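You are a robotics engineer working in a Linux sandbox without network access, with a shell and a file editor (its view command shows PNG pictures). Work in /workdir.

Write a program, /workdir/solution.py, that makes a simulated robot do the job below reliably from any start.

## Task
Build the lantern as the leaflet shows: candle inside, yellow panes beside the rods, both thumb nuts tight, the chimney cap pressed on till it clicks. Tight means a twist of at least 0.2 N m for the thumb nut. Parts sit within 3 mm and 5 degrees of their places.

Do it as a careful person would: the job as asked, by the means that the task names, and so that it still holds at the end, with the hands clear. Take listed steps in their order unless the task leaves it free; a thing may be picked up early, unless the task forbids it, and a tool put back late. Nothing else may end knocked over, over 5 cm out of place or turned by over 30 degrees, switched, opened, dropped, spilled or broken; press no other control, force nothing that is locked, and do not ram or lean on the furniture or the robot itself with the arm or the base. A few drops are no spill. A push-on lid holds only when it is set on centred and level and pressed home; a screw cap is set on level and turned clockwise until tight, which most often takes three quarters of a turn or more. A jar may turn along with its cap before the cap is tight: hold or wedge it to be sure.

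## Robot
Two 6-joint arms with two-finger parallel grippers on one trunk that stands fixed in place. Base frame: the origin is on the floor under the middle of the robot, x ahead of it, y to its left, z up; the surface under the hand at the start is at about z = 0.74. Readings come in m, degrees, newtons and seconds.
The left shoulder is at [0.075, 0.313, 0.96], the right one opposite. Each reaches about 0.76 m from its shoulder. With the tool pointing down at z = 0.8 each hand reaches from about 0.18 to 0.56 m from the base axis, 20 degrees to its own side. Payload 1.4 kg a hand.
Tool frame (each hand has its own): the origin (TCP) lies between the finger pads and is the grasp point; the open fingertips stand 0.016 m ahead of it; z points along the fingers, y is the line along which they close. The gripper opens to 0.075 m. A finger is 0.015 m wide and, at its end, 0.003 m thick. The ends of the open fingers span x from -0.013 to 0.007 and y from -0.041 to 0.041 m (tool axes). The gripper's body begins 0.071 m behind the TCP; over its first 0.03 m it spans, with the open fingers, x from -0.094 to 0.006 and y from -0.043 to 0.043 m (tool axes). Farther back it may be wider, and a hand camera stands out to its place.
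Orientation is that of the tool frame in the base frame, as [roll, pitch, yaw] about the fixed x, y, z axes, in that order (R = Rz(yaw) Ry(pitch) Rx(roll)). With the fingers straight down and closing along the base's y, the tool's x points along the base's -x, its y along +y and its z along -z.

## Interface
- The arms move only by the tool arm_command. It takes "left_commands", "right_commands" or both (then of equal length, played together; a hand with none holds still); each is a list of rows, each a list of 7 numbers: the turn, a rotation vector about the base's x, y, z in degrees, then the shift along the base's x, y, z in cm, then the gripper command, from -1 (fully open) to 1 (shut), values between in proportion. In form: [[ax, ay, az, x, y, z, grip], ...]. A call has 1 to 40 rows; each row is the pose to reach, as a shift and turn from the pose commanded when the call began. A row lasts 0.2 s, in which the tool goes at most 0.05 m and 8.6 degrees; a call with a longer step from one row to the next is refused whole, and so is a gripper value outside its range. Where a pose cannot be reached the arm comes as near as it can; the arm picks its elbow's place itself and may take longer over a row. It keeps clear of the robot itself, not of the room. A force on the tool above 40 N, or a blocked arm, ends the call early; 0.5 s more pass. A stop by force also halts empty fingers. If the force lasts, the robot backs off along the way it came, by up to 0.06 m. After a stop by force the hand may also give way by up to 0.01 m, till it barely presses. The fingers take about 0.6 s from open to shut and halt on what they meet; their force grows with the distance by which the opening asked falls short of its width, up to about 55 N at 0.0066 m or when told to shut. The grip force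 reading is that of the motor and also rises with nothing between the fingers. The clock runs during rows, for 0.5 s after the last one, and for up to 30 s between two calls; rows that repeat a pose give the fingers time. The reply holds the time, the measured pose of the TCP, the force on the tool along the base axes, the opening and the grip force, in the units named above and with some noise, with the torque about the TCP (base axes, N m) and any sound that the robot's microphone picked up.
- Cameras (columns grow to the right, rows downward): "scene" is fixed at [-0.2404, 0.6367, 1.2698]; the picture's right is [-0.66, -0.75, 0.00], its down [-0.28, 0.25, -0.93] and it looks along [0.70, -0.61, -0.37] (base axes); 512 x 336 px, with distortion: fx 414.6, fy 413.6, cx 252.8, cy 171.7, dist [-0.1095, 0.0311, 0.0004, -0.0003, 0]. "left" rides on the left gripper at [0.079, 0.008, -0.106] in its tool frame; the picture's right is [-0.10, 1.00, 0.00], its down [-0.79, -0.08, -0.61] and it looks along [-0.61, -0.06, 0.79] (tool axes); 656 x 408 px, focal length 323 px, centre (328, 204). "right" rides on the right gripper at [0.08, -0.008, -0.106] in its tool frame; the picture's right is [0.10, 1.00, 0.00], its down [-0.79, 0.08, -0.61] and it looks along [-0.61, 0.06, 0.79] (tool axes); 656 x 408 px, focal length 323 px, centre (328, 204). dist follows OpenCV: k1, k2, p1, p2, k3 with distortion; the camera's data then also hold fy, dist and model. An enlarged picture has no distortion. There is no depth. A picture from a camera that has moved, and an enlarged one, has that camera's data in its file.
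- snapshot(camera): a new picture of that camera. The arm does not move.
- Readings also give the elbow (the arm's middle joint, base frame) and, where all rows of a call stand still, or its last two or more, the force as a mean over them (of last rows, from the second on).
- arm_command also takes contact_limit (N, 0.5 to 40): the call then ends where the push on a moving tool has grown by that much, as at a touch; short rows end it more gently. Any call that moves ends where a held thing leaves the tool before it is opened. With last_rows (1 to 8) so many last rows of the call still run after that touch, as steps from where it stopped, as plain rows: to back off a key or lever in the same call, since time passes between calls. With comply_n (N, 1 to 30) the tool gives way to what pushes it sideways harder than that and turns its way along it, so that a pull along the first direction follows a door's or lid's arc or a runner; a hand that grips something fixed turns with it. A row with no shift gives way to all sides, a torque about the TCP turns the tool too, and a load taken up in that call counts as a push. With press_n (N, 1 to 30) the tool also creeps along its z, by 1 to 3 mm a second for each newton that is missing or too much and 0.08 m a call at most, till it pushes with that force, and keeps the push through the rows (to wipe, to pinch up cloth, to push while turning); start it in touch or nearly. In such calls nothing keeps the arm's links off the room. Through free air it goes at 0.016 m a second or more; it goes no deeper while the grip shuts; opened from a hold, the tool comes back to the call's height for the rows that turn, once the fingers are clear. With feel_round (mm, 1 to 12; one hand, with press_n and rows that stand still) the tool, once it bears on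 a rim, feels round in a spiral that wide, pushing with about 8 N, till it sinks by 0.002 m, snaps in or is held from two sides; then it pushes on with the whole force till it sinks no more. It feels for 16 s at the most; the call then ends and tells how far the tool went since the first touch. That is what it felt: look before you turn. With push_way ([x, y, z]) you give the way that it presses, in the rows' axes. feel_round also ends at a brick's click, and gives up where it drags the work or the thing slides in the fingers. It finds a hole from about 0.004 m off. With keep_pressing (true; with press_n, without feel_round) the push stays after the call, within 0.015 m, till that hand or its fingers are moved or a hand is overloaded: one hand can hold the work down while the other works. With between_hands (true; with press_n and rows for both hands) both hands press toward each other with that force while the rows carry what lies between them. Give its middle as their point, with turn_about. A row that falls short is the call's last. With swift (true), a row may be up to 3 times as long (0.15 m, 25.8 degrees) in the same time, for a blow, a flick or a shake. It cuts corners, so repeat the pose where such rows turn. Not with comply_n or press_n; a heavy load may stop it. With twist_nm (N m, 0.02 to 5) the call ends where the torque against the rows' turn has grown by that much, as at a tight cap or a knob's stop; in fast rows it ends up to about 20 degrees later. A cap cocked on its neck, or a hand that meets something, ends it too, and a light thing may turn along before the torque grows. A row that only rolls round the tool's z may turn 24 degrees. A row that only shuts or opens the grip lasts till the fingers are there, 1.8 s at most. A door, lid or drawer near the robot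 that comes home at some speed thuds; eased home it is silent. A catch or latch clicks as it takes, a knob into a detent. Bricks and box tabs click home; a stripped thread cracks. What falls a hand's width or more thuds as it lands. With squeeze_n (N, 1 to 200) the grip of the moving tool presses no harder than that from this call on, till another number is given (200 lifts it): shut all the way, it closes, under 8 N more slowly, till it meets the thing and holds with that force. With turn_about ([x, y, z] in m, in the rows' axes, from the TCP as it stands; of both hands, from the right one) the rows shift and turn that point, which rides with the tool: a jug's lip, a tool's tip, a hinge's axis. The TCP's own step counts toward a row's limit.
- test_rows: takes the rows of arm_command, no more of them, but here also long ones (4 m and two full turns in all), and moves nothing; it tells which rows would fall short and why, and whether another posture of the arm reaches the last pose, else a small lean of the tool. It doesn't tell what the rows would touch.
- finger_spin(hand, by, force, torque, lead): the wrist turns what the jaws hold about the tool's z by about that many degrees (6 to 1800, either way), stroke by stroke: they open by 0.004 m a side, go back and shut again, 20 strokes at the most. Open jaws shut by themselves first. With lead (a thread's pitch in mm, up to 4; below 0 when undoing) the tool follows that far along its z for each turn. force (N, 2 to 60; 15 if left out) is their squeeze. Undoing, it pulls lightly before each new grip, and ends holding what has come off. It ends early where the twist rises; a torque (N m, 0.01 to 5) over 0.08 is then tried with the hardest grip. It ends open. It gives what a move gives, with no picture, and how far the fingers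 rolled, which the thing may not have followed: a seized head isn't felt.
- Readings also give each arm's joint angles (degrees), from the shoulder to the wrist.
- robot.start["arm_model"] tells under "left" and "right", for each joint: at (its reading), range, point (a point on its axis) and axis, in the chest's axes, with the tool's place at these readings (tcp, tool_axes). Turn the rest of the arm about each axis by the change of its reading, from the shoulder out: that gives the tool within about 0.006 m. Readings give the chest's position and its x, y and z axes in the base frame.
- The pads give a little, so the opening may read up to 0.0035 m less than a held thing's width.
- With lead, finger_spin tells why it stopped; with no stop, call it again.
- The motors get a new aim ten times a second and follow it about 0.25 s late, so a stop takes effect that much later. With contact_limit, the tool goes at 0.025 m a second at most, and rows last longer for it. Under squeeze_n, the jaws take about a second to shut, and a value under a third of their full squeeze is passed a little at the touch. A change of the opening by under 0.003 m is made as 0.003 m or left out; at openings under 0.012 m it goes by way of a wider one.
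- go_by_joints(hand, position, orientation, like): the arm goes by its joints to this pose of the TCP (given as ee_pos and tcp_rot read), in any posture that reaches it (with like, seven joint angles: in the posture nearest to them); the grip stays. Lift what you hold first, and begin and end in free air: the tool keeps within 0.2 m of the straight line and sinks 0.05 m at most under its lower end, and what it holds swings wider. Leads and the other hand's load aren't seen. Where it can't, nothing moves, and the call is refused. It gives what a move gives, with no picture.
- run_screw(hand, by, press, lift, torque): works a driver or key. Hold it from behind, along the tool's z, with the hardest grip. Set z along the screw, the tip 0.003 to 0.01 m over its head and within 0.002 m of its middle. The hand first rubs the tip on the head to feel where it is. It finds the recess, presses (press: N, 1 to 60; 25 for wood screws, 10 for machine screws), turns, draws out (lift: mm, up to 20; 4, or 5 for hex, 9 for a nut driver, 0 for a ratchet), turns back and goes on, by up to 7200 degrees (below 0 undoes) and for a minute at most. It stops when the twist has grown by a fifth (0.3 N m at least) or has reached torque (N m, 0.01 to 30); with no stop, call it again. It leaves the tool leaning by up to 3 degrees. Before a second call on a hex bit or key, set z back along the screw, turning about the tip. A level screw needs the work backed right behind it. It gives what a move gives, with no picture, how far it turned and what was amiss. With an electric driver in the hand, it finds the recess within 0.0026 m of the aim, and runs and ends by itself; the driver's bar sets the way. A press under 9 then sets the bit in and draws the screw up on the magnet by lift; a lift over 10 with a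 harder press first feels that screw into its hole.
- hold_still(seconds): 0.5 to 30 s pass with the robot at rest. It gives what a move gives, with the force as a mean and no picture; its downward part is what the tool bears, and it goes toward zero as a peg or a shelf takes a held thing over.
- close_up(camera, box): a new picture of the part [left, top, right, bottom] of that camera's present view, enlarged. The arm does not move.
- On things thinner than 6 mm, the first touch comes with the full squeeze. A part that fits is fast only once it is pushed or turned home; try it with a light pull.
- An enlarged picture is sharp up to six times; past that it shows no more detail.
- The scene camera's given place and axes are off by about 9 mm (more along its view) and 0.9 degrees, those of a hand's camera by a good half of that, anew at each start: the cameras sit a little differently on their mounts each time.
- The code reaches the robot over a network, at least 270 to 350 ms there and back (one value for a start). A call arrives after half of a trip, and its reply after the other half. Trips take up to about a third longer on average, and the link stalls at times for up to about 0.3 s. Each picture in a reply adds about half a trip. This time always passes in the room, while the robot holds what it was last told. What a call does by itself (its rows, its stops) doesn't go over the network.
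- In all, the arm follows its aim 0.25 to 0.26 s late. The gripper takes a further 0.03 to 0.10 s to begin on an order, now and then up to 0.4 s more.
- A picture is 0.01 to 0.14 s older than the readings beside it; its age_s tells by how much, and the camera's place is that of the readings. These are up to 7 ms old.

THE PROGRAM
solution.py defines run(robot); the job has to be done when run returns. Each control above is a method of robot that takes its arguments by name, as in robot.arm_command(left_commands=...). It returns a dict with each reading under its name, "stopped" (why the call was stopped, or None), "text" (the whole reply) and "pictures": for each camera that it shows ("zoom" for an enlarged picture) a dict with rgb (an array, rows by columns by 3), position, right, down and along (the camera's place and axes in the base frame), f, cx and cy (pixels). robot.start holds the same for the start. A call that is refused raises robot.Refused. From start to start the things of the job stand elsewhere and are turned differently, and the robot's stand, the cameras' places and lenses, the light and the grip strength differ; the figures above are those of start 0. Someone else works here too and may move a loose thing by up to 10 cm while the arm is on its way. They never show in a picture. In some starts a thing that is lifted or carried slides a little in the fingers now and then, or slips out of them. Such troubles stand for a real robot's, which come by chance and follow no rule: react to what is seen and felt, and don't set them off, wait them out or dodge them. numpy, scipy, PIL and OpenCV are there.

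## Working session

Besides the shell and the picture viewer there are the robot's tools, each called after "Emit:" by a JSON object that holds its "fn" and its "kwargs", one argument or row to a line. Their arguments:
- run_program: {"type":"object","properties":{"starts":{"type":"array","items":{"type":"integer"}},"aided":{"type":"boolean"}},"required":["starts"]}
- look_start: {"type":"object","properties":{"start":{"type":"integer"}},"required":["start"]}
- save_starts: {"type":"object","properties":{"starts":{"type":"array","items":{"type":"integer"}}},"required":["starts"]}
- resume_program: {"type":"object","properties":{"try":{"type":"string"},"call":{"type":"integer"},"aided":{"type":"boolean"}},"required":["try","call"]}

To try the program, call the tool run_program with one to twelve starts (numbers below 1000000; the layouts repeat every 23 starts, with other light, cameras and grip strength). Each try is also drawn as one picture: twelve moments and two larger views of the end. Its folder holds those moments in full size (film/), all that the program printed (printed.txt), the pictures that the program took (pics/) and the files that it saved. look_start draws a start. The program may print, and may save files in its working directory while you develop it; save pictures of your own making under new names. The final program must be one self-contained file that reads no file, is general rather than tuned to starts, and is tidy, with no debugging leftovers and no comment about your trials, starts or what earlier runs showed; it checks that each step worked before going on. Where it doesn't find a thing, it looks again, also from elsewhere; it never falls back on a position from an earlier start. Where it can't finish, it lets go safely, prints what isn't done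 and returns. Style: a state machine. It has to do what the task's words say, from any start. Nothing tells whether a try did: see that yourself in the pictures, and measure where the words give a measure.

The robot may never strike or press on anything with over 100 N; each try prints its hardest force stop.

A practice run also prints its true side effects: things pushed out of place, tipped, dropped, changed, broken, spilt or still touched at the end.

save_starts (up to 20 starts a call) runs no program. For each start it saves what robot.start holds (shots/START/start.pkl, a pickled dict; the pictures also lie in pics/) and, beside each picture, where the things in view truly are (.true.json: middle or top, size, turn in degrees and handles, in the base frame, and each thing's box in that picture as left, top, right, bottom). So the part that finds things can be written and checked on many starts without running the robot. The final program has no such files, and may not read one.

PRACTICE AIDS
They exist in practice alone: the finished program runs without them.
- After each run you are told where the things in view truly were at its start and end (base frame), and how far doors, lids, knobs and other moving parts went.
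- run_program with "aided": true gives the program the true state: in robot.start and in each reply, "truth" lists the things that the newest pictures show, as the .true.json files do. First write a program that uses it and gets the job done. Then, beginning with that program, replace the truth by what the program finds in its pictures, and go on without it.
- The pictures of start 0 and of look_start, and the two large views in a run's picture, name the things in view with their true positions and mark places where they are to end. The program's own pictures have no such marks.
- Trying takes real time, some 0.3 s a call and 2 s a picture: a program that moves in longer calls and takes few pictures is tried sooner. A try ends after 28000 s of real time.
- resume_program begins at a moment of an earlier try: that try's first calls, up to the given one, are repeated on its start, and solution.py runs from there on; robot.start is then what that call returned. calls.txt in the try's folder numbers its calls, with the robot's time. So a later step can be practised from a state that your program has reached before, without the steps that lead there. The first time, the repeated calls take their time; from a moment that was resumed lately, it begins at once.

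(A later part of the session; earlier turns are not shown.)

View /workdir/tmp/a.png

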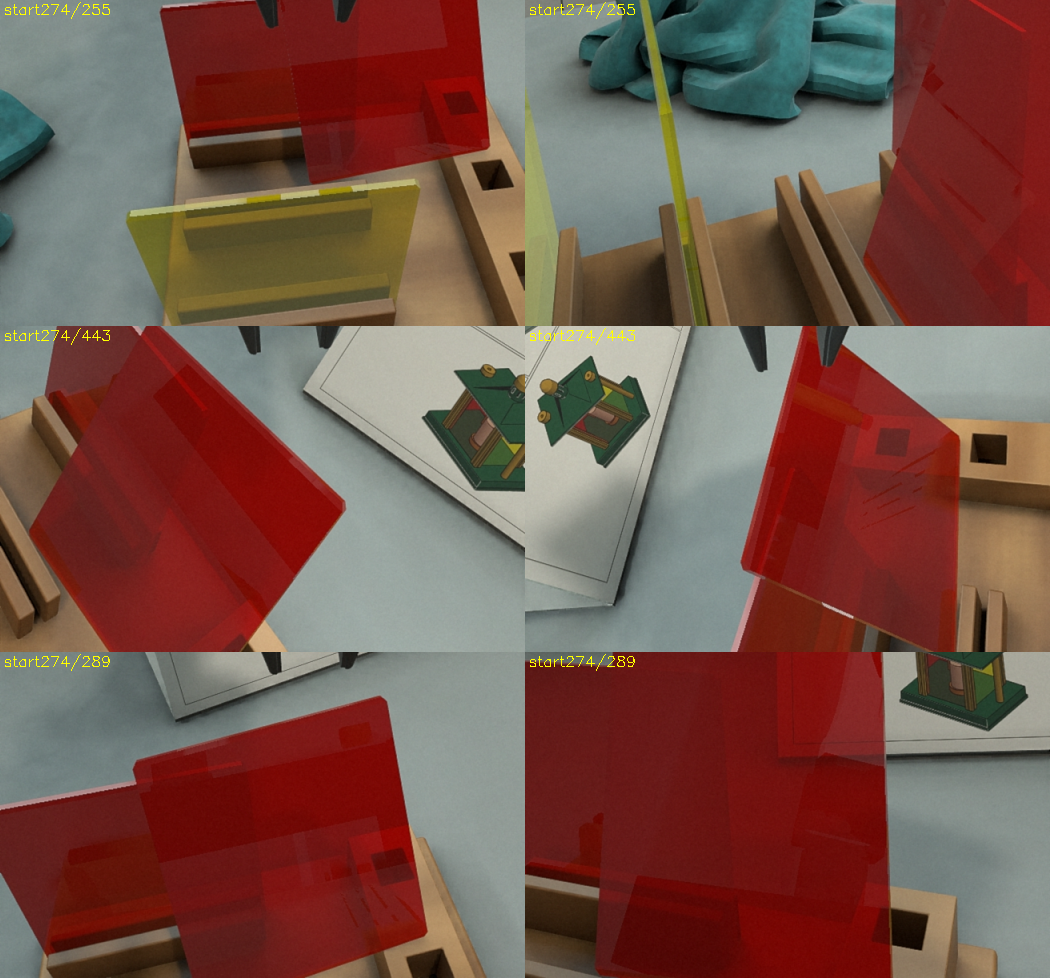

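```bash
cd /workdir; wc -l src/*; cat src/55_arm.py src/80_job.py
```

```text
    17 src/00_head.py
   127 src/10_geometry.py
    75 src/20_kinematics.py
   150 src/30_shapes.py
   110 src/35_parts.py
   336 src/40_vision.py
   139 src/50_calibration.py
   153 src/55_arm.py
   229 src/60_workplace.py
   338 src/65_finding.py
   223 src/70_handling.py
   336 src/75_fitting.py
   241 src/80_job.py
  2474 total
# ---------------------------------------------------------------- the arms


class Trouble(Exception):
    """A step went wrong in a way that another attempt may put right."""


Lens = namedtuple("Lens", "size f centre")


def read_tool(reply, hand):
    R = Rotation.from_euler("xyz", reply[f"{hand}_tcp_rot"], degrees=True).as_matrix()
    return pose(reply[f"{hand}_ee_pos"], R)


def read_camera(data):
    axes = np.column_stack([data["right"], data["down"], data["along"]])
    return pose(data["position"], Rotation.from_matrix(axes).as_matrix())


class Arm:
    """One arm. Its joints are springs with friction: forces are made by aiming past the wanted
    angles, and a fading shake frees the joints where the tool has to stand exactly."""

    SHAKE = vec(1, 1, -1, 1, 1, 1)
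    FADE = (1, -0.85, 0.7, -0.6, 0.5, -0.4, 0.3, -0.2, 0.1, 0)
    FRICTION = vec(0.15, 0.6, 0.2, 0.2, 0.1, 0.1)
    GENTLY = 0.5
    OPEN = 75 * MM

    def __init__(self, robot, hand, calibration):
        self.robot, self.hand, self.calibration = robot, hand, calibration
        self.held, self.busy_with, self.grip = None, None, -1.0
        data = robot.start["pictures"][hand]
        self.lens = Lens(vec(*np.shape(data["rgb"])[1::-1]), data["f"], vec(data["cx"], data["cy"]))
        self.read(robot.start)
        self.take_stock()

    def read(self, reply):
        self.q = backward(self.hand, read_tool(reply, self.hand))
        self.opening, self.moment = reply[f"{self.hand}_opening"], reply[f"{self.hand}_moment"]

    def take_stock(self):
        """Go on from the measured pose."""
        self.goal, self.commanded = self.q, forward(self.hand, self.q)

    @property
    def pose(self):
        return self.calibration.tool(self.hand, self.q)

    @property
    def aimed(self):
        """The pose that the tool was last sent to."""
        return self.calibration.tool(self.hand, self.goal)

    @property
    def camera(self):
        return self.calibration.camera(self.hand, self.q)

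    @property
    def shape(self):
        return hand_shape(self.opening, True)

    def joints(self, T):
        return self.calibration.joints(self.hand, T)

    def room(self, T):
        return joint_room(self.joints(T))

    def aim(self, q, push=(0, 0, 0), at=(0, 0, 0)):
        """The pose to command so that at the angles q the tool bears its load and pushes."""
        torques = joint_torques(self.hand, q, push, at)
        if self.held:
            centre = apply(self.held.local, self.held.shape.middle)
            torques += joint_torques(self.hand, q, Z * self.held.kind.weight, centre)
        return forward(self.hand, np.clip(q + torques / JOINT_SPRING, JOINT_LOW, JOINT_HIGH))

    def row(self, aim, start):
        rotation = turn_of(aim[:3, :3] @ start[:3, :3].T)
        return [float(v) for v in (*rotation, *100 * (origin(aim) - origin(start)), self.grip)]

    def play(self, joints, push=(0, 0, 0), at=(0, 0, 0), **options):
        self.goal = joints[-1]
        return send({self: [self.aim(q, push, at) for q in joints]}, **options)

    def line(self, T, stride, start=None):
        """Joint angles along a straight line, a stride apart."""
        start = self.aimed if start is None else start
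        step = step_between(start, T)
        count = int(max(length(step[:3]), length(step[3:]) * 4 * MM) / stride) + 1
        return [self.joints(between(start, T, (k + 1) / count)) for k in range(count)]

    def move(self, T, stride=15 * MM, **options):
        """Go straight to a pose, leading each joint by what its friction would hold it back."""
        joints = self.line(T, stride)
        lead = self.FRICTION * np.clip((joints[-1] - self.q) / 0.5, -1, 1)
        self.play([q + lead for q in joints], **options)
        self.goal = joints[-1]

    def settle(self, lead_in, size=1.0, **options):
        """Go along the joint angles and come to rest exactly on the last; for free air only."""
        q = lead_in[-1]
        self.play([*lead_in, *(q + size * f * self.SHAKE for f in self.FADE)], **options)
        miss = self.q - q
        trust = np.clip(np.abs(miss).max() / 0.3 - 0.3, 0.2, 1)
        self.commanded = forward(self.hand, backward(self.hand, self.commanded) + trust * miss)
        return length(origin(self.pose) - origin(self.aimed))

    def twist(self, joints, **options):
        """Turn what is gripped along the joint angles, bearing lightly on it; gives the torque felt."""
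        self.play(joints, -2 * Z, **options)
        return self.moment[2]

    def grips(self, kind):
        """Whether the fingers are shut on something as thick as this kind of thing."""
        return self.grip > 0.99 and max(kind.width - 4, kind.width / 2) < self.opening / MM < kind.width + 3

    def grip_for(self, opening):
        return float(np.clip(1 - 2 * opening / self.OPEN, -1, 1))

    def set_fingers(self, opening, **options):
        self.grip = self.grip_for(opening)
        self.play([self.goal], **options)

    def shut(self, squeeze):
        self.set_fingers(0, squeeze_n=squeeze)
        self.play([self.goal] * 2)


def send(moves, **options):
    """Command each arm's list of poses, all arms together; gives the last reply."""
    arms, longest = list(moves), vec(0.045, 7.5) * (3 if options.get("swift") else 1)
    stages = [[arm.commanded for arm in arms]]
    for aims in zip(*moves.values()):
        pairs = list(zip(stages[-1], aims))
        steps = np.array([step_between(*pair) for pair in pairs]).reshape(-1, 2, 3)
        count = int((np.linalg.norm(steps, axis=2) / longest).max()) + 1
        stages += [[between(*pair, (k + 1) / count) for pair in pairs] for k in range(count)]
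    while len(stages) > 1:
        rows = np.array([[arm.row(aim, arm.commanded) for arm, aim in zip(arms, aims)]
                         for aims in stages[1:41]])
        count = int((np.linalg.norm(rows[:, :, :3], axis=2).max(1) < 175).cumprod().sum())
        commands = {f"{arm.hand}_commands": rows[:count, k].tolist() for k, arm in enumerate(arms)}
        reply, stages = arms[0].robot.arm_command(**commands, **options), stages[count:]
        stopped = reply["stopped"] or next((key for key in reply if "out of reach" in key), None)
        for arm, aim in zip(arms, stages[0]):
            arm.commanded = aim
            arm.read(reply)
            if stopped:
                arm.take_stock()
        if stopped:
            raise Trouble(stopped)
    return reply
# ---------------------------------------------------------------- the job

WORK_SPOT, RACK_NEAR = (0.285, -0.015, 87), 0.44
PATIENCE = 50  # steps in which no part gets fitted


class Job(Fitter):
    """The state machine: each state does one step and names the next."""

    def __init__(self, robot):
        super().__init__(robot)
        self.part = self.place = self.way = self.rack_home = None
        self.things.append(Thing(KINDS["base"], np.eye(4), self.calibration))
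        self.surveyed, self.steps, self.most_fitted, self.strays = False, 0, 0, []

    def work(self, state):
        while state != "done":
            if checkpoint(self, state): break  #DBG
            self.steps += 1
            try:
                state = getattr(self, state)() if self.steps < PATIENCE else self.give_up()
            except (Trouble, self.robot.Refused) as trouble:
                say("TROUBLE", state, trouble)  #DBG
                print(f"{state}: {trouble}")
                state, self.setbacks = "recover", self.setbacks + 1

    def survey(self):
        """Learn how the arms and cameras truly sit, by looking at the fingers and at the base."""
        for arm in self.arms:
            self.see_fingers(arm)
        self.park(self.left)
        self.find_base()
        for arm in (self.right, self.left):
            seen = [self.view_base(arm, *view) for view in ((0, 50), (-40, 45), (40, 55), (0, 72))]
            self.park(arm)
            if sum(seen) < 3:
                raise Trouble("the base is not seen well")
        self.surveyed, self.base.lost = True, False
        return "find"

    def find(self):
        """Look for all that has not been found yet, or has been lost."""
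        if self.base.lost:
            return "review"
        if not self.named("rack"):
            self.stock_rack()
        if self.rack.lost:
            self.rack.put(self.find_fixture(self.left, self.rack.kind, self.frame(self.rack)[1], self.rack))
            self.rack.lost = False
        self.strays += [thing for thing in self.things if thing.lost]
        self.things = [thing for thing in self.things if not thing.lost]
        for thing in self.strays[:]:
            if self.trace(thing):
                self.strays.remove(thing)
                self.things.append(thing)
        for name in ("roof", "board"):
            if not self.named(name):
                self.things.append(Thing(KINDS[name], self.find_fixture(self.right, KINDS[name], KINDS[name].shape)))
        missing = [name for name, fitting in FITTINGS.items() for _ in fitting.places[len(self.named(name)):]]
        if missing:
            self.find_small(missing, self.strays)
        self.strays = []
        return "insert" if self.part and self.part.parent in self.arms else "choose"

    def review(self):
        """See anew where the base stands, and the roof, which a nut may drag within its play."""
        free = [arm for arm in self.arms if not arm.held]
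        self.calibration.place_base(self.base.pose, 4 * MM, 2.5)
        self.base.lost = not all([self.view_base(arm, 0, 40) for arm in free])
        if self.base.lost:
            self.find_base()
        elif len(free) == 2 and not self.open_places("roof"):
            roof, place = self.named("roof")[0], places_of("roof")[0]
            T = self.observe(self.right, roof, place, [spread(1 * MM, 0.5)])
            if T is not None and length(origin(T) - origin(self.base.pose @ place)) < 2.5 * MM:
                self.settled(roof, T, place)
        return "find"

    def trace(self, thing):
        """Whether a lost part is seen at its place on the base, or back in the rack."""
        thing.lost = False
        for place in self.open_places(thing.kind.name):
            if length(level(self.offset(thing, place))) < 25 * MM:
                T = self.seen_at(thing.kind, self.base.pose @ place)
                if T is not None:
                    self.settled(thing, T, place)
                    return True
        if thing.slot is not None and self.seen_at(thing.kind, self.rack.pose @ thing.slot) is not None:
            thing.parent, thing.local = self.rack, thing.slot
            return True
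        return False

    def stock_rack(self):
        """Find the rack, and tell its panes apart by their colour."""
        posts = [pose(vec(x, -66, 10) * MM) for x in RACK_ROW]
        panes = [flat_pose(x * MM, 40 * MM, 10 * MM, 90) for x in RACK_ROW]
        full = Shape().add(RACK, np.eye(4))
        for slot in posts:
            full.add(POST, slot)
        rack = Thing(KINDS["rack"], self.find_fixture(self.left, KINDS["rack"], full))
        picture = self.look(self.left)
        strip = [(x * MM, 0, z * MM) for x in range(-35, 36, 5) for z in (85, 90, 95)]
        panes.sort(key=lambda slot: picture.redness(apply(rack.pose @ slot, strip)))
        say("redness", [round(picture.redness(apply(rack.pose @ slot, strip)), 2) for slot in panes], [slot[0, 3] for slot in panes])  #DBG
        self.things.append(rack)
        for name, slot in zip(["post"] * 4 + ["yellow pane"] * 2 + ["red pane"] * 2, posts + panes):
            self.things.append(Thing(KINDS[name], slot, rack))
            self.things[-1].slot = slot

    def recover(self):
        """After trouble, let go of all but a part that is on its way to the lantern."""
        for arm in sorted(self.arms, key=lambda arm: arm.held is not None):
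            thing = arm.held
            gripped = thing and arm.grips(thing.kind)
            if gripped and (thing is not self.part or self.way is None):
                self.put_away(arm)
            elif gripped and not (thing.shape in FASTENERS and self.engaged(thing, self.place)):
                self.lift_clear(arm, self.place)
            elif arm.busy_with:
                if thing:
                    thing.put(thing.pose)
                    thing.lost = True
                self.let_go(arm.busy_with, arm)
        return "find" if self.surveyed else "survey"

    def way_to_work(self):
        """Poses that take the base back toward the robot, then sideways and round to the work spot."""
        (x, y, _), yaw = origin(self.base.pose), yaw_of(self.base.pose)
        askew = wrap(WORK_SPOT[2] - yaw, 180)
        change = vec(WORK_SPOT[0] - x, WORK_SPOT[1] - y, askew - np.clip(askew, -10, 10))
        count = int(np.abs(change * (1, 1, 2 * MM)).sum() / 0.035) + 2
        return [flat_pose(x + change[0] * (1 - (1 - s) ** 2), y + change[1] * s ** 2, TABLE, yaw + change[2] * s ** 2)
                for s in np.linspace(0, 1, count)]

    def draw_base(self):
        self.way = None
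        self.shove(self.base, self.way_to_work(), self.arms)
        return "find"

    def choose(self):
        """Name the next step of the leaflet."""
        name = next((name for name in FITTINGS if self.open_places(name)), None)
        fitted = sum(thing.fitted for thing in self.things)
        if fitted > self.most_fitted:
            self.most_fitted, self.steps, self.setbacks = fitted, 0, 0
        leeway = 3 if fitted else 1
        if self.loose("roof") and not near(self.base.pose, self.way_to_work()[-1], 12 * MM * leeway, 6 * leeway):
            return "draw_base"
        if name in ("roof", None) and self.rack_home is not None:
            return "return_rack"
        if name is None:
            return "withdraw"
        fitting = FITTINGS[name]
        arms = [arm for arm in self.arms if arm.hand in fitting.hands]
        self.part, self.place = min(itertools.product(self.loose(name), self.open_places(name)), key=lambda pair: (
            not self.engaged(*pair), lean_of(pair[0].pose) > 10, pair[0].centre[0],
            -length(apply(self.base.pose, origin(pair[1])) - ROOTS[arms[-1].hand])))
        if name == "post" and self.part.parent is None:
            arms = self.arms
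        self.way = self.plan(self.part, [self.base.pose @ self.place], arms, fitting.tilts, fitting.entry + LIFT / 2)
        if self.part.parent is self.rack:
            too_far = self.rack.pose[0, 3] - RACK_NEAR
            if too_far > 15 * MM and len(self.loose("post")) < 2 or too_far > -15 * MM and self.way is None:
                return "draw_rack"
        return "fetch" if self.way else "regrip"

    def draw_rack(self):
        x, y, _ = origin(self.rack.pose)
        if self.rack_home is None:
            self.rack_home = self.rack.pose
        yaw = np.clip(yaw_of(self.rack.pose), -20, 15)
        self.move_rack(flat_pose(min(RACK_NEAR, x - 20 * MM), max(y, 0.22), TABLE, yaw))
        return "find"

    def return_rack(self):
        self.move_rack(self.rack_home)
        if near(self.rack.pose, self.rack_home, 15 * MM, 12):
            self.rack_home = None
        return "find"

    def move_rack(self, T):
        self.way = None
        count = int(length(origin(T) - origin(self.rack.pose)) / 0.03) + 2
        self.shove(self.rack, [between(self.rack.pose, T, s) for s in np.linspace(0, 1, count)], [self.left])

    def regrip(self):
        self.set_aside(self.part)
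        return "find"

    def fetch(self):
        self.place = inverse(self.base.pose) @ self.way.end
        self.pick_up(self.part, self.way, 0 if self.engaged(self.part, self.place) else LIFT)
        return "insert"

    def insert(self):
        arm = self.part.parent
        self.stand_by(arm, self.place)
        self.seat(arm, self.place)
        return {"nut": "tighten", "cap": "press"}.get(self.part.kind.name, "leave")

    def tighten(self):
        arm = self.part.parent
        self.park(self.other(arm))
        self.hand_over(arm)
        self.screw_down(arm, self.part, self.place)
        self.part.fast = True
        self.let_go(self.part.kind, arm)
        return "find"

    def press(self):
        arm = self.part.parent
        self.park(self.other(arm))
        self.hand_over(arm)
        self.press_home(arm, self.part)
        self.part.fast = True
        self.let_go(self.part.kind, arm)
        return "find"

    def leave(self):
        self.release(self.part.parent, self.place)
        return "choose"

    def withdraw(self):
        for arm in self.arms:
            self.park(arm)
        return "done"

    def give_up(self):
        """Put down what the hands hold, draw them back and tell what is not done."""
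        self.way = None
        for step in (self.recover, self.withdraw):
            try:
                step()
            except (Trouble, self.robot.Refused) as trouble:
                print(f"give_up: {trouble}")
        print("Not done:", ", ".join(name for name in FITTINGS for _ in self.open_places(name)))
        return "done"


def run(robot):
    Job(robot).work("survey")
```

```bash
cd /workdir; cat src/00_head.py src/10_geometry.py src/20_kinematics.py src/30_shapes.py src/35_parts.py
```

```text
"""Builds the glass lantern of the leaflet."""

import itertools
import math
from collections import namedtuple
from contextlib import suppress
from functools import cached_property, lru_cache

import cv2
import numpy as np
from numpy.lib.stride_tricks import sliding_window_view
from scipy.sparse.csgraph import dijkstra
from scipy.spatial import ConvexHull
from scipy.spatial.distance import cdist
from scipy.spatial.transform import Rotation

cv2.setNumThreads(1)
# ---------------------------------------------------------------- geometry
# Lengths are in metres and angles in degrees; a pose is a 4 x 4 matrix.

X, Y, Z = np.eye(3)
MM = 1e-3


def vec(*values):
    return np.array(values, float)


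def length(v):
    return float(np.linalg.norm(v))


def unit(v):
    return np.asarray(v, float) / np.linalg.norm(v, axis=-1, keepdims=True)


def level(v):
    """The horizontal part of a vector."""
    return vec(v[0], v[1], 0)


def turn(rotvec):
    """Rotation matrix of a rotation vector."""
    return cv2.Rodrigues(np.radians(np.asarray(rotvec, float)))[0]


def turn_of(R):
    """Rotation vector of a rotation matrix."""
    return Rotation.from_matrix(R[:3, :3]).as_rotvec(degrees=True)


def pose(p=(0, 0, 0), R=None):
    T = np.eye(4)
    T[:3, 3] = p
    if R is not None:
        T[:3, :3] = R
    return T


def flat_pose(x, y, z, yaw):
    return pose((x, y, z), turn(Z * yaw))


def origin(T):
    return T[:3, 3].copy()


def inverse(T):
    return pose(-T[:3, :3].T @ T[:3, 3], T[:3, :3].T)


def apply(T, points):
    return np.asarray(points, float) @ T[:3, :3].T + T[:3, 3]


def shifted(T, shift):
    return pose(T[:3, 3] + shift, T[:3, :3])


def rise(T, height):
    return shifted(T, Z * height)


def turned(T, R, about):
    """T turned by the rotation R about a point."""
    return pose(about + R @ (T[:3, 3] - about), R @ T[:3, :3])


def nudged(T, step):
    """T moved by a step (shift, then turn) along and about its own axes."""
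    return T @ pose(step[:3], turn(step[3:]))


def step_between(A, B):
    """The step that nudges A onto B."""
    D = inverse(A) @ B
    return np.r_[D[:3, 3], turn_of(D)]


def between(A, B, share):
    return nudged(A, share * step_between(A, B))


def near(A, B, shift, angle):
    step = step_between(A, B)
    return length(step[:3]) < shift and length(step[3:]) < angle


def wrap(angle, period=360.0):
    return (angle + period / 2) % period - period / 2


def heading(v):
    return math.degrees(math.atan2(v[1], v[0]))


def yaw_of(T):
    return heading(T[:3, 0])


def toward(azimuth, elevation=0.0):
    a, e = math.radians(azimuth), math.radians(elevation)
    return vec(math.cos(a) * math.cos(e), math.sin(a) * math.cos(e), math.sin(e))


def angle_between(a, b):
    return math.degrees(math.acos(np.clip(unit(a) @ unit(b), -1, 1)))


def lean_of(T):
    return angle_between(T[:3, 2], Z)


def swing(a, b):
    """The shortest rotation that takes direction a to direction b."""
    axis = np.cross(unit(a), unit(b))
    if length(axis) < 1e-9:
        axis = np.cross(a, X if abs(unit(a)[0]) < 0.9 else Y)
    return turn(unit(axis) * angle_between(a, b))


def spread(shift, angle):
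    """The covariance of a pose that is so uncertain along and about its own axes."""
    return np.diag(np.r_[np.ones(3) * shift, np.ones(3) * angle] ** 2)
# ---------------------------------------------------------------- arm kinematics

ROOTS = {"left": vec(0.06, 0.3, 0.96), "right": vec(0.06, -0.3, 0.96)}
SHOULDER_OUT, UPPER_ARM, FOREARM, WRIST_DROP = 0.02, 0.264, vec(0.245, 0, 0.06), 0.0739
WRIST_TO_TCP = vec(0.044, 0, 0.1663)
FINGERS_DOWN = np.diag([-1.0, 1.0, -1.0])
JOINT_LOW, JOINT_HIGH = vec(-84, -25, 30, -87, -87, -117), vec(84, 105, 150, 87, 87, 117)
JOINT_STRIDE = vec(3.5, 3.5, 4, 5, 6, 7)
JOINT_SPRING = np.radians(vec(80, 80, 80, 20, 10, 10))


def tool_axes(yaw, tilt=0.0):
    """Fingers down with the camera behind them, then tipped forward and turned to a heading."""
    return turn(Z * yaw) @ turn(-Y * tilt) @ FINGERS_DOWN


def chain(hand, q):
    """The tool's pose, and a point on and the direction of each joint's axis."""
    plane = turn(Z * q[0])
    shoulder = ROOTS[hand] + plane[:, 0] * SHOULDER_OUT
    elbow = shoulder + toward(q[0], 90 - q[1]) * UPPER_ARM
    wrist = elbow + plane @ turn(Y * (q[1] + q[2] - 90)) @ FOREARM
    pitched = plane @ turn(Y * (q[1] + q[2] + q[3] - 180))
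    centre = wrist - pitched[:, 2] * WRIST_DROP
    rolled = pitched @ turn(X * q[4])
    R = rolled @ turn(Z * q[5]) @ FINGERS_DOWN
    points = np.array([ROOTS[hand], shoulder, elbow, wrist, centre, centre])
    axes = np.array([Z, plane[:, 1], plane[:, 1], plane[:, 1], pitched[:, 0], rolled[:, 2]])
    return pose(centre + R @ WRIST_TO_TCP, R), points, axes


def forward(hand, q):
    return chain(hand, q)[0]


def backward(hand, T):
    """Joint angles for a pose of the tool; out of reach, the elbow comes out straight."""
    centre = T[:3, 3] - T[:3, :3] @ WRIST_TO_TCP - ROOTS[hand]
    bearing = heading(centre)
    M = turn(-Z * bearing) @ T[:3, :3] @ FINGERS_DOWN
    pitch = math.atan2(M[0, 2], M[2, 2])
    out = math.hypot(centre[0], centre[1]) - SHOULDER_OUT + WRIST_DROP * math.sin(pitch)
    up = centre[2] + WRIST_DROP * math.cos(pitch)
    fore = math.hypot(FOREARM[0], FOREARM[2])
    cosine = (out ** 2 + up ** 2 - UPPER_ARM ** 2 - fore ** 2) / (2 * UPPER_ARM * fore)
    bend = math.acos(max(-1, min(1, cosine)))
    lift = math.atan2(out, up) - math.atan2(fore * math.sin(bend), UPPER_ARM + fore * math.cos(bend))
    elbow = bend + math.atan2(FOREARM[2], FOREARM[0])
    rest = (lift, elbow, pitch + math.pi - lift - elbow,
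            math.asin(max(-1, min(1, -M[1, 2]))), math.atan2(M[1, 0], M[1, 1]))
    return np.r_[bearing, np.degrees(rest)]


def joint_room(q):
    """How far the joints are from their nearest limit."""
    return float(np.minimum(q - JOINT_LOW, JOINT_HIGH - q).min())


def limbs(hand, q):
    """Points along the forearm, the wrist and the gripper's body."""
    T, points, _ = chain(hand, q)
    knots = np.vstack([points[2:5], apply(T, (-0.044, 0, -0.08))])
    return np.linspace(knots[:-1], knots[1:], 7).reshape(-1, 3)


def fold_room(hand, q):
    """How far the hand's camera stays from its own upper arm."""
    T, points, _ = chain(hand, q)
    return cdist([apply(T, (0.08, 0, -0.115))], np.linspace(*points[1:3], 14)).min() - 0.07


def joint_torques(hand, q, force, at):
    """What a force, acting at a point given in the tool's frame, puts on the joints."""
    T, points, axes = chain(hand, q)
    return (np.cross(apply(T, at) - points, force) * axes).sum(1)
# ---------------------------------------------------------------- edge models


class Shape:
    """A rigid part as a set of edges, and of convex solids that hide edges and can be hit.
    Of a smooth one only the outline and the underside show reliably."""

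    def __init__(self, smooth=False):
        self.lines, self.circles, self.cones, self.solids = [], [], [], []
        self.smooth = smooth

    def path(self, corners):
        self.lines += list(zip(corners, corners[1:]))
        return self

    def loop(self, corners):
        return self.path([*corners, corners[0]])

    def circle(self, radius, z, centre=(0, 0)):
        self.circles.append((vec(*centre, z), radius))
        return self

    def solid(self, corners):
        planes = np.unique(ConvexHull(corners).equations.round(6), axis=0)
        self.solids.append((np.asarray(corners, float), planes))
        return self

    def stack(self, levels, centre=(0, 0)):
        """A square-cut solid through levels of (half x, half y, z)."""
        rings = np.array([rectangle(a, b, z, centre) for a, b, z in levels])
        self.loop(rings[0]).loop(rings[-1])
        for k in range(4):
            self.path(rings[:, k])
        return self.solid(np.vstack(rings))

    def lathe(self, levels, centre=(0, 0), rims=(0, -1)):
        """A round solid through levels of (radius, z)."""
        for k in rims:
            self.circle(*levels[k], centre)
        for (r0, z0), (r1, z1) in zip(levels, levels[1:]):
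            self.cones.append((vec(*centre, z0), r0, vec(*centre, z1), r1))
        spokes = np.array([toward(a) for a in range(0, 360, 10 if self.smooth else 20)])
        return self.solid(np.vstack([vec(*centre, z) + r * spokes for r, z in levels]))

    def scaled(self, factor):
        other = Shape(self.smooth)
        other.lines = [(np.multiply(a, factor), np.multiply(b, factor)) for a, b in self.lines]
        other.circles = [(c * factor, r * factor) for c, r in self.circles]
        other.cones = [tuple(v * factor for v in cone) for cone in self.cones]
        other.solids = [(c * factor, p * (1, 1, 1, factor)) for c, p in self.solids]
        return other

    def add(self, other, T):
        """Take in another shape, which stands upright at the pose T."""
        self.lines += list(apply(T, np.reshape(other.lines, (-1, 2, 3))))
        self.circles += [(apply(T, c), r) for c, r in other.circles]
        self.cones += [(apply(T, a), r0, apply(T, b), r1) for a, r0, b, r1 in other.cones]
        self.solids += [(apply(T, c), p @ inverse(T)) for c, p in other.solids]
        return self

    @cached_property
    def corners(self):
        return np.vstack([corners for corners, _ in self.solids])

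    @cached_property
    def middle(self):
        return (self.corners.min(0) + self.corners.max(0)) / 2

    @cached_property
    def extent(self):
        return self.corners.max(0) - self.middle

    @cached_property
    def radius(self):
        return np.linalg.norm(self.corners - self.middle, axis=1).max()

    @cached_property
    def skin(self):
        """Points spread over the solids' surfaces."""
        lines = [corners[[face[k - 1], face[k]]] for corners, _ in self.solids
                 for face in ConvexHull(corners).simplices for k in range(3)]
        points = np.vstack([self.corners, spread_along(lines, 8 * MM)[0]])
        return points[np.unique((points / (3 * MM)).round(), axis=0, return_index=True)[1]]

    def samples(self, eye, spacing):
        """Points on the edges as seen from the eye, and the edges' directions there."""
        points, ways = ([part] for part in spread_along(self.lines + self._outlines(eye), spacing))
        for centre, radius in self.circles:
            a = np.linspace(0, 2 * np.pi, max(10, int(2 * np.pi * radius / spacing)), False)
            points.append(centre + radius * np.column_stack([np.cos(a), np.sin(a), 0 * a]))
            ways.append(np.column_stack([-np.sin(a), np.cos(a), 0 * a]))
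        return np.vstack(points), np.vstack(ways)

    def _outlines(self, eye):
        lines = []
        for a, r0, b, r1 in self.cones:
            v = eye - a
            grazing = (r0 + (r1 - r0) * v[2] / (b[2] - a[2])) / max(math.hypot(*v[:2]), 1e-9)
            if abs(grazing) < 1:
                for side in (-1, 1):
                    spoke = toward(heading(v) + side * math.degrees(math.acos(grazing)))
                    lines.append((a + r0 * spoke, b + r1 * spoke))
        return lines

    def hides(self, eye, points, margin):
        """Which points lie behind the solids, these being grown by the margin."""
        hidden = np.zeros(len(points), bool)
        rays = points - eye
        miss = np.linalg.norm(np.cross(unit(rays), self.middle - eye), axis=1)
        near = miss < self.radius + 2 * abs(margin)
        if near.any():
            for _, planes in self.solids:
                start = planes[:, :3] @ eye + planes[:, 3] - margin
                rate = planes[:, :3] @ rays[near].T
                at = -start[:, None] / np.where(np.abs(rate) < 1e-12, 1e-12, rate)
                enter = np.where(rate < 0, at, 0).max(0)
                leave = np.where(rate >= 0, at, 1).min(0)
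                hidden[near] |= enter < np.minimum(leave, 1)
        return hidden

    def distance(self, points):
        """About how far each point lies outside the solids."""
        return np.min([(planes[:, :3] @ points.T + planes[:, 3:]).max(0)
                       for _, planes in self.solids], axis=0)


def spread_along(lines, spacing):
    """Evenly spaced points on straight lines, and the lines' directions there."""
    lines = np.array(lines, float).reshape(-1, 2, 3)
    spans = lines[:, 1] - lines[:, 0]
    counts = (np.linalg.norm(spans, axis=1) / spacing).astype(int) + 1
    line = np.repeat(np.arange(len(lines)), counts)
    share = (np.arange(len(line)) - (np.cumsum(counts) - counts)[line] + 0.5) / counts[line]
    return lines[line, 0] + share[:, None] * spans[line], unit(spans)[line]


def gap_between(a, A, b, B, limit):
    """The gap between shape a at pose A and shape b at pose B, as far as it is under the limit."""
    gap = limit
    if length(apply(A, a.middle) - apply(B, b.middle)) < a.radius + b.radius + limit:
        for one, other, T in ((a, b, inverse(B) @ A), (b, a, inverse(A) @ B)):
            points = apply(T, one.skin)
            points = points[(np.abs(points - other.middle) < other.extent + limit).all(1)]
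            if len(points):
                gap = min(gap, other.distance(points).min())
    return gap


def rectangle(a, b, z, centre=(0, 0)):
    return vec(*centre, z) + np.array([(a, b, 0), (-a, b, 0), (-a, -b, 0), (a, -b, 0)])
# ---------------------------------------------------------------- the parts
# Each part's frame has its origin in the middle of its underside, with z up.
# The shapes are drawn in millimetres.

TABLE = 0.74
SIDES = (-1, 1)
QUARTERS = list(itertools.product(SIDES, SIDES))
RACK_ROW = (-69, -23, 23, 69)


def make_base():
    shape = Shape().stack([(94, 67, 0), (94, 67, 5)]).stack([(92, 65, 5), (92, 65, 24)])
    for i, j in QUARTERS:
        shape.loop(rectangle(7.4, 7.4, 24, (50 * i, 50 * j)))
    for i in SIDES:
        shape.lathe([(6.5, 24), (6.5, 130)], (80.1 * i, 0))
        shape.lathe([(3, 130), (3, 146)], (80.1 * i, 0), rims=(-1,))
    return shape.lathe([(23, 24), (23, 34)]).circle(19.5, 34).scaled(MM)


def make_post():
    def bar(half, taper, centre):
        tip = half - taper
        shape.stack([(tip, tip, 0), (half, half, 5), (half, half, 119), (tip, tip, 124)], centre)
    shape = Shape()
    bar(3, 0.95, (0, 0))
    for i, j in QUARTERS:
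        bar(2.57, 1.08, (4.43 * i, 4.43 * j))
    return shape.scaled(MM)


def make_pane():
    shape = Shape()
    half = (45, 0), (46.5, 2), (46.5, 103), (45, 105)
    rim = [*half, *((-x, z) for x, z in half[::-1])]
    for side in SIDES:
        shape.loop([vec(x, 1.5 * side, z) for x, z in rim])
    return shape.solid([a for a, _ in shape.lines]).scaled(MM)


def make_roof():
    shape = Shape().stack([(94, 67, 0), (94, 67, 4)]).stack([(48, 56.1, 4), (17, 17, 28.1)])
    shape.lathe([(15, 28.1), (15, 53.8)])
    shape.lathe([(11.5, 53.8), (11.5, 59.5), (10.3, 62.6)], rims=(0, 2))
    return shape.circle(4, 4, (80, 0)).circle(4, 4, (-80, 0)).scaled(MM)


def make_rack():
    shape = Shape().stack([(95, 95, 0), (95, 95, 10)])
    shape.stack([(88, 15.8, 10), (88, 15.8, 34)], (0, -66))
    for x in RACK_ROW:
        shape.loop(rectangle(8, 8, 34, (x, -66)))
        shape.stack([(7.5, 45, 10), (7.5, 45, 30)], (x, 40))
    return shape.scaled(MM)


@lru_cache(maxsize=None)
def make_hand(half, camera=False):
    """The gripper in its tool frame, for half its opening; its edges are those its camera sees."""
    shape = Shape()
    for side in SIDES:
        tip, knuckle, root, outer, heel = (
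            [vec(x, side * (y + half), z) for x, y, z in corners] for corners in (
                [(-7.7, -0.2, 14.8), (6, 0, 16), (6, 2.8, 16), (-7.7, 2.7, 14.8)],
                [(6.1, 0.3, -11.4), (6.2, 7.6, -11.4), (-28.5, 1, -11.4), (-28.5, 6, -11.4)],
                [(8.2, 20, -63.1), (8.2, 4, -63.1), (-66, 2, -55), (-70, 22, -63)],
                [(6.2, 25.2, -53.2)],
                [(-44.7, 1.3, -30.6)]))
        shape.path(heel + tip[:3] + knuckle[1:2] + outer).path(root[:2])
        shape.solid(tip + knuckle).solid(knuckle + outer + root)
    shape.solid(np.vstack([rectangle(51, max(43, half + 25), z, (-44, 0)) for z in (-65, -101)]))
    shape.solid(np.vstack([rectangle(34, 34, z, (-44, 0)) for z in (-101, -250)]))
    if camera:
        lens = pose((80, 0, -106), turn(-Y * 37.5))
        shape.solid(apply(lens, np.vstack([rectangle(22, 30, z) for z in (3, -28)])))
        shape.solid(np.vstack([rectangle(50, 12, z, (40, 0)) for z in (-122, -140)]))
    return shape.scaled(MM)


def hand_shape(opening, camera=False):
    return make_hand(round(opening / MM * 2) / 4, camera)


BASE, POST, PANE, ROOF, RACK = make_base(), make_post(), make_pane(), make_roof(), make_rack()
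CANDLE = Shape().lathe([(17.5, 0), (19, 1.6), (19, 58.5), (18.4, 59.8)]).scaled(MM)
NUT = Shape().lathe([(12.8, 5), (12.8, 15.1)]).lathe([(7, 0), (7, 5)])
NUT = NUT.circle(3.3, 0).circle(3.3, 15.1).scaled(MM)
CAP = Shape(smooth=True).lathe([(17, 0), (17, 13.8), (12.2, 20.6), (1, 24)], rims=(0, 1, 2))
CAP = CAP.circle(11.8, 0).scaled(MM)
FASTENERS, THREAD, PITCH = (NUT, CAP), 6.3 * MM, 1 * MM
BOARD = Shape().stack([(110, 110, 0), (110, 110, 10)]).scaled(MM)
TRUNK = Shape().stack([(60, 120, 885), (60, 120, 1300)]).scaled(MM)
PLATFORM = Shape().stack([(150, 500, 740), (150, 500, 885)]).scaled(MM)

# How a thing looks and how it is held. spin: the turn that leaves it as it was, 0 if it is round;
# leans: the angles at which it may come to rest; weight and squeeze in newtons; hold: the point by
# which it is gripped; sides: the turn between the ways to grip it there; width: its thickness
# there; depth: how far along the fingers that point comes to lie (these in millimetres).
Kind = namedtuple("Kind", "name shape colours spin leans weight squeeze hold sides width depth")
KINDS = {row[0]: Kind(*row) for row in (
    ("base", BASE, ("green",), 180, (0,), 13, 200, (80.1, 0, 84), 15, 13, -3),
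    ("rack", RACK, ("wood", "brass", "red"), 360, (0,), 5, 200, (-70, -66, 25), 180, 32, 7),
    ("board", BOARD, ("wood",), 90, (0,), 0, None, None, None, None, None),
    ("candle", CANDLE, ("white", "grey"), 0, (0, 70, 90), 0.6, 25, (0, 0, 40), 15, 38, 6),
    ("post", POST, ("brass",), 90, (0, 90), 1.4, 200, (0, 0, 110), 90, 14, 5),
    ("red pane", PANE, ("red",), 180, (0,), 0.7, 25, (0, 0, 88), 180, 3, 5),
    ("yellow pane", PANE, ("brass",), 180, (0,), 0.7, 25, (0, 0, 88), 180, 3, 5),
    ("roof", ROOF, ("green",), 180, (0,), 1.7, 200, (0, 0, 41), 10, 30, 8),
    ("nut", NUT, ("brass",), 0, (0, 22, 52, 90, 180), 0.4, 30, (0, 0, 10), 15, 25, 10),
    ("cap", CAP, ("brass",), 0, (0, 20, 35, 90, 160, 180), 0.5, 30, (0, 0, 8), 15, 34, 11))}
```

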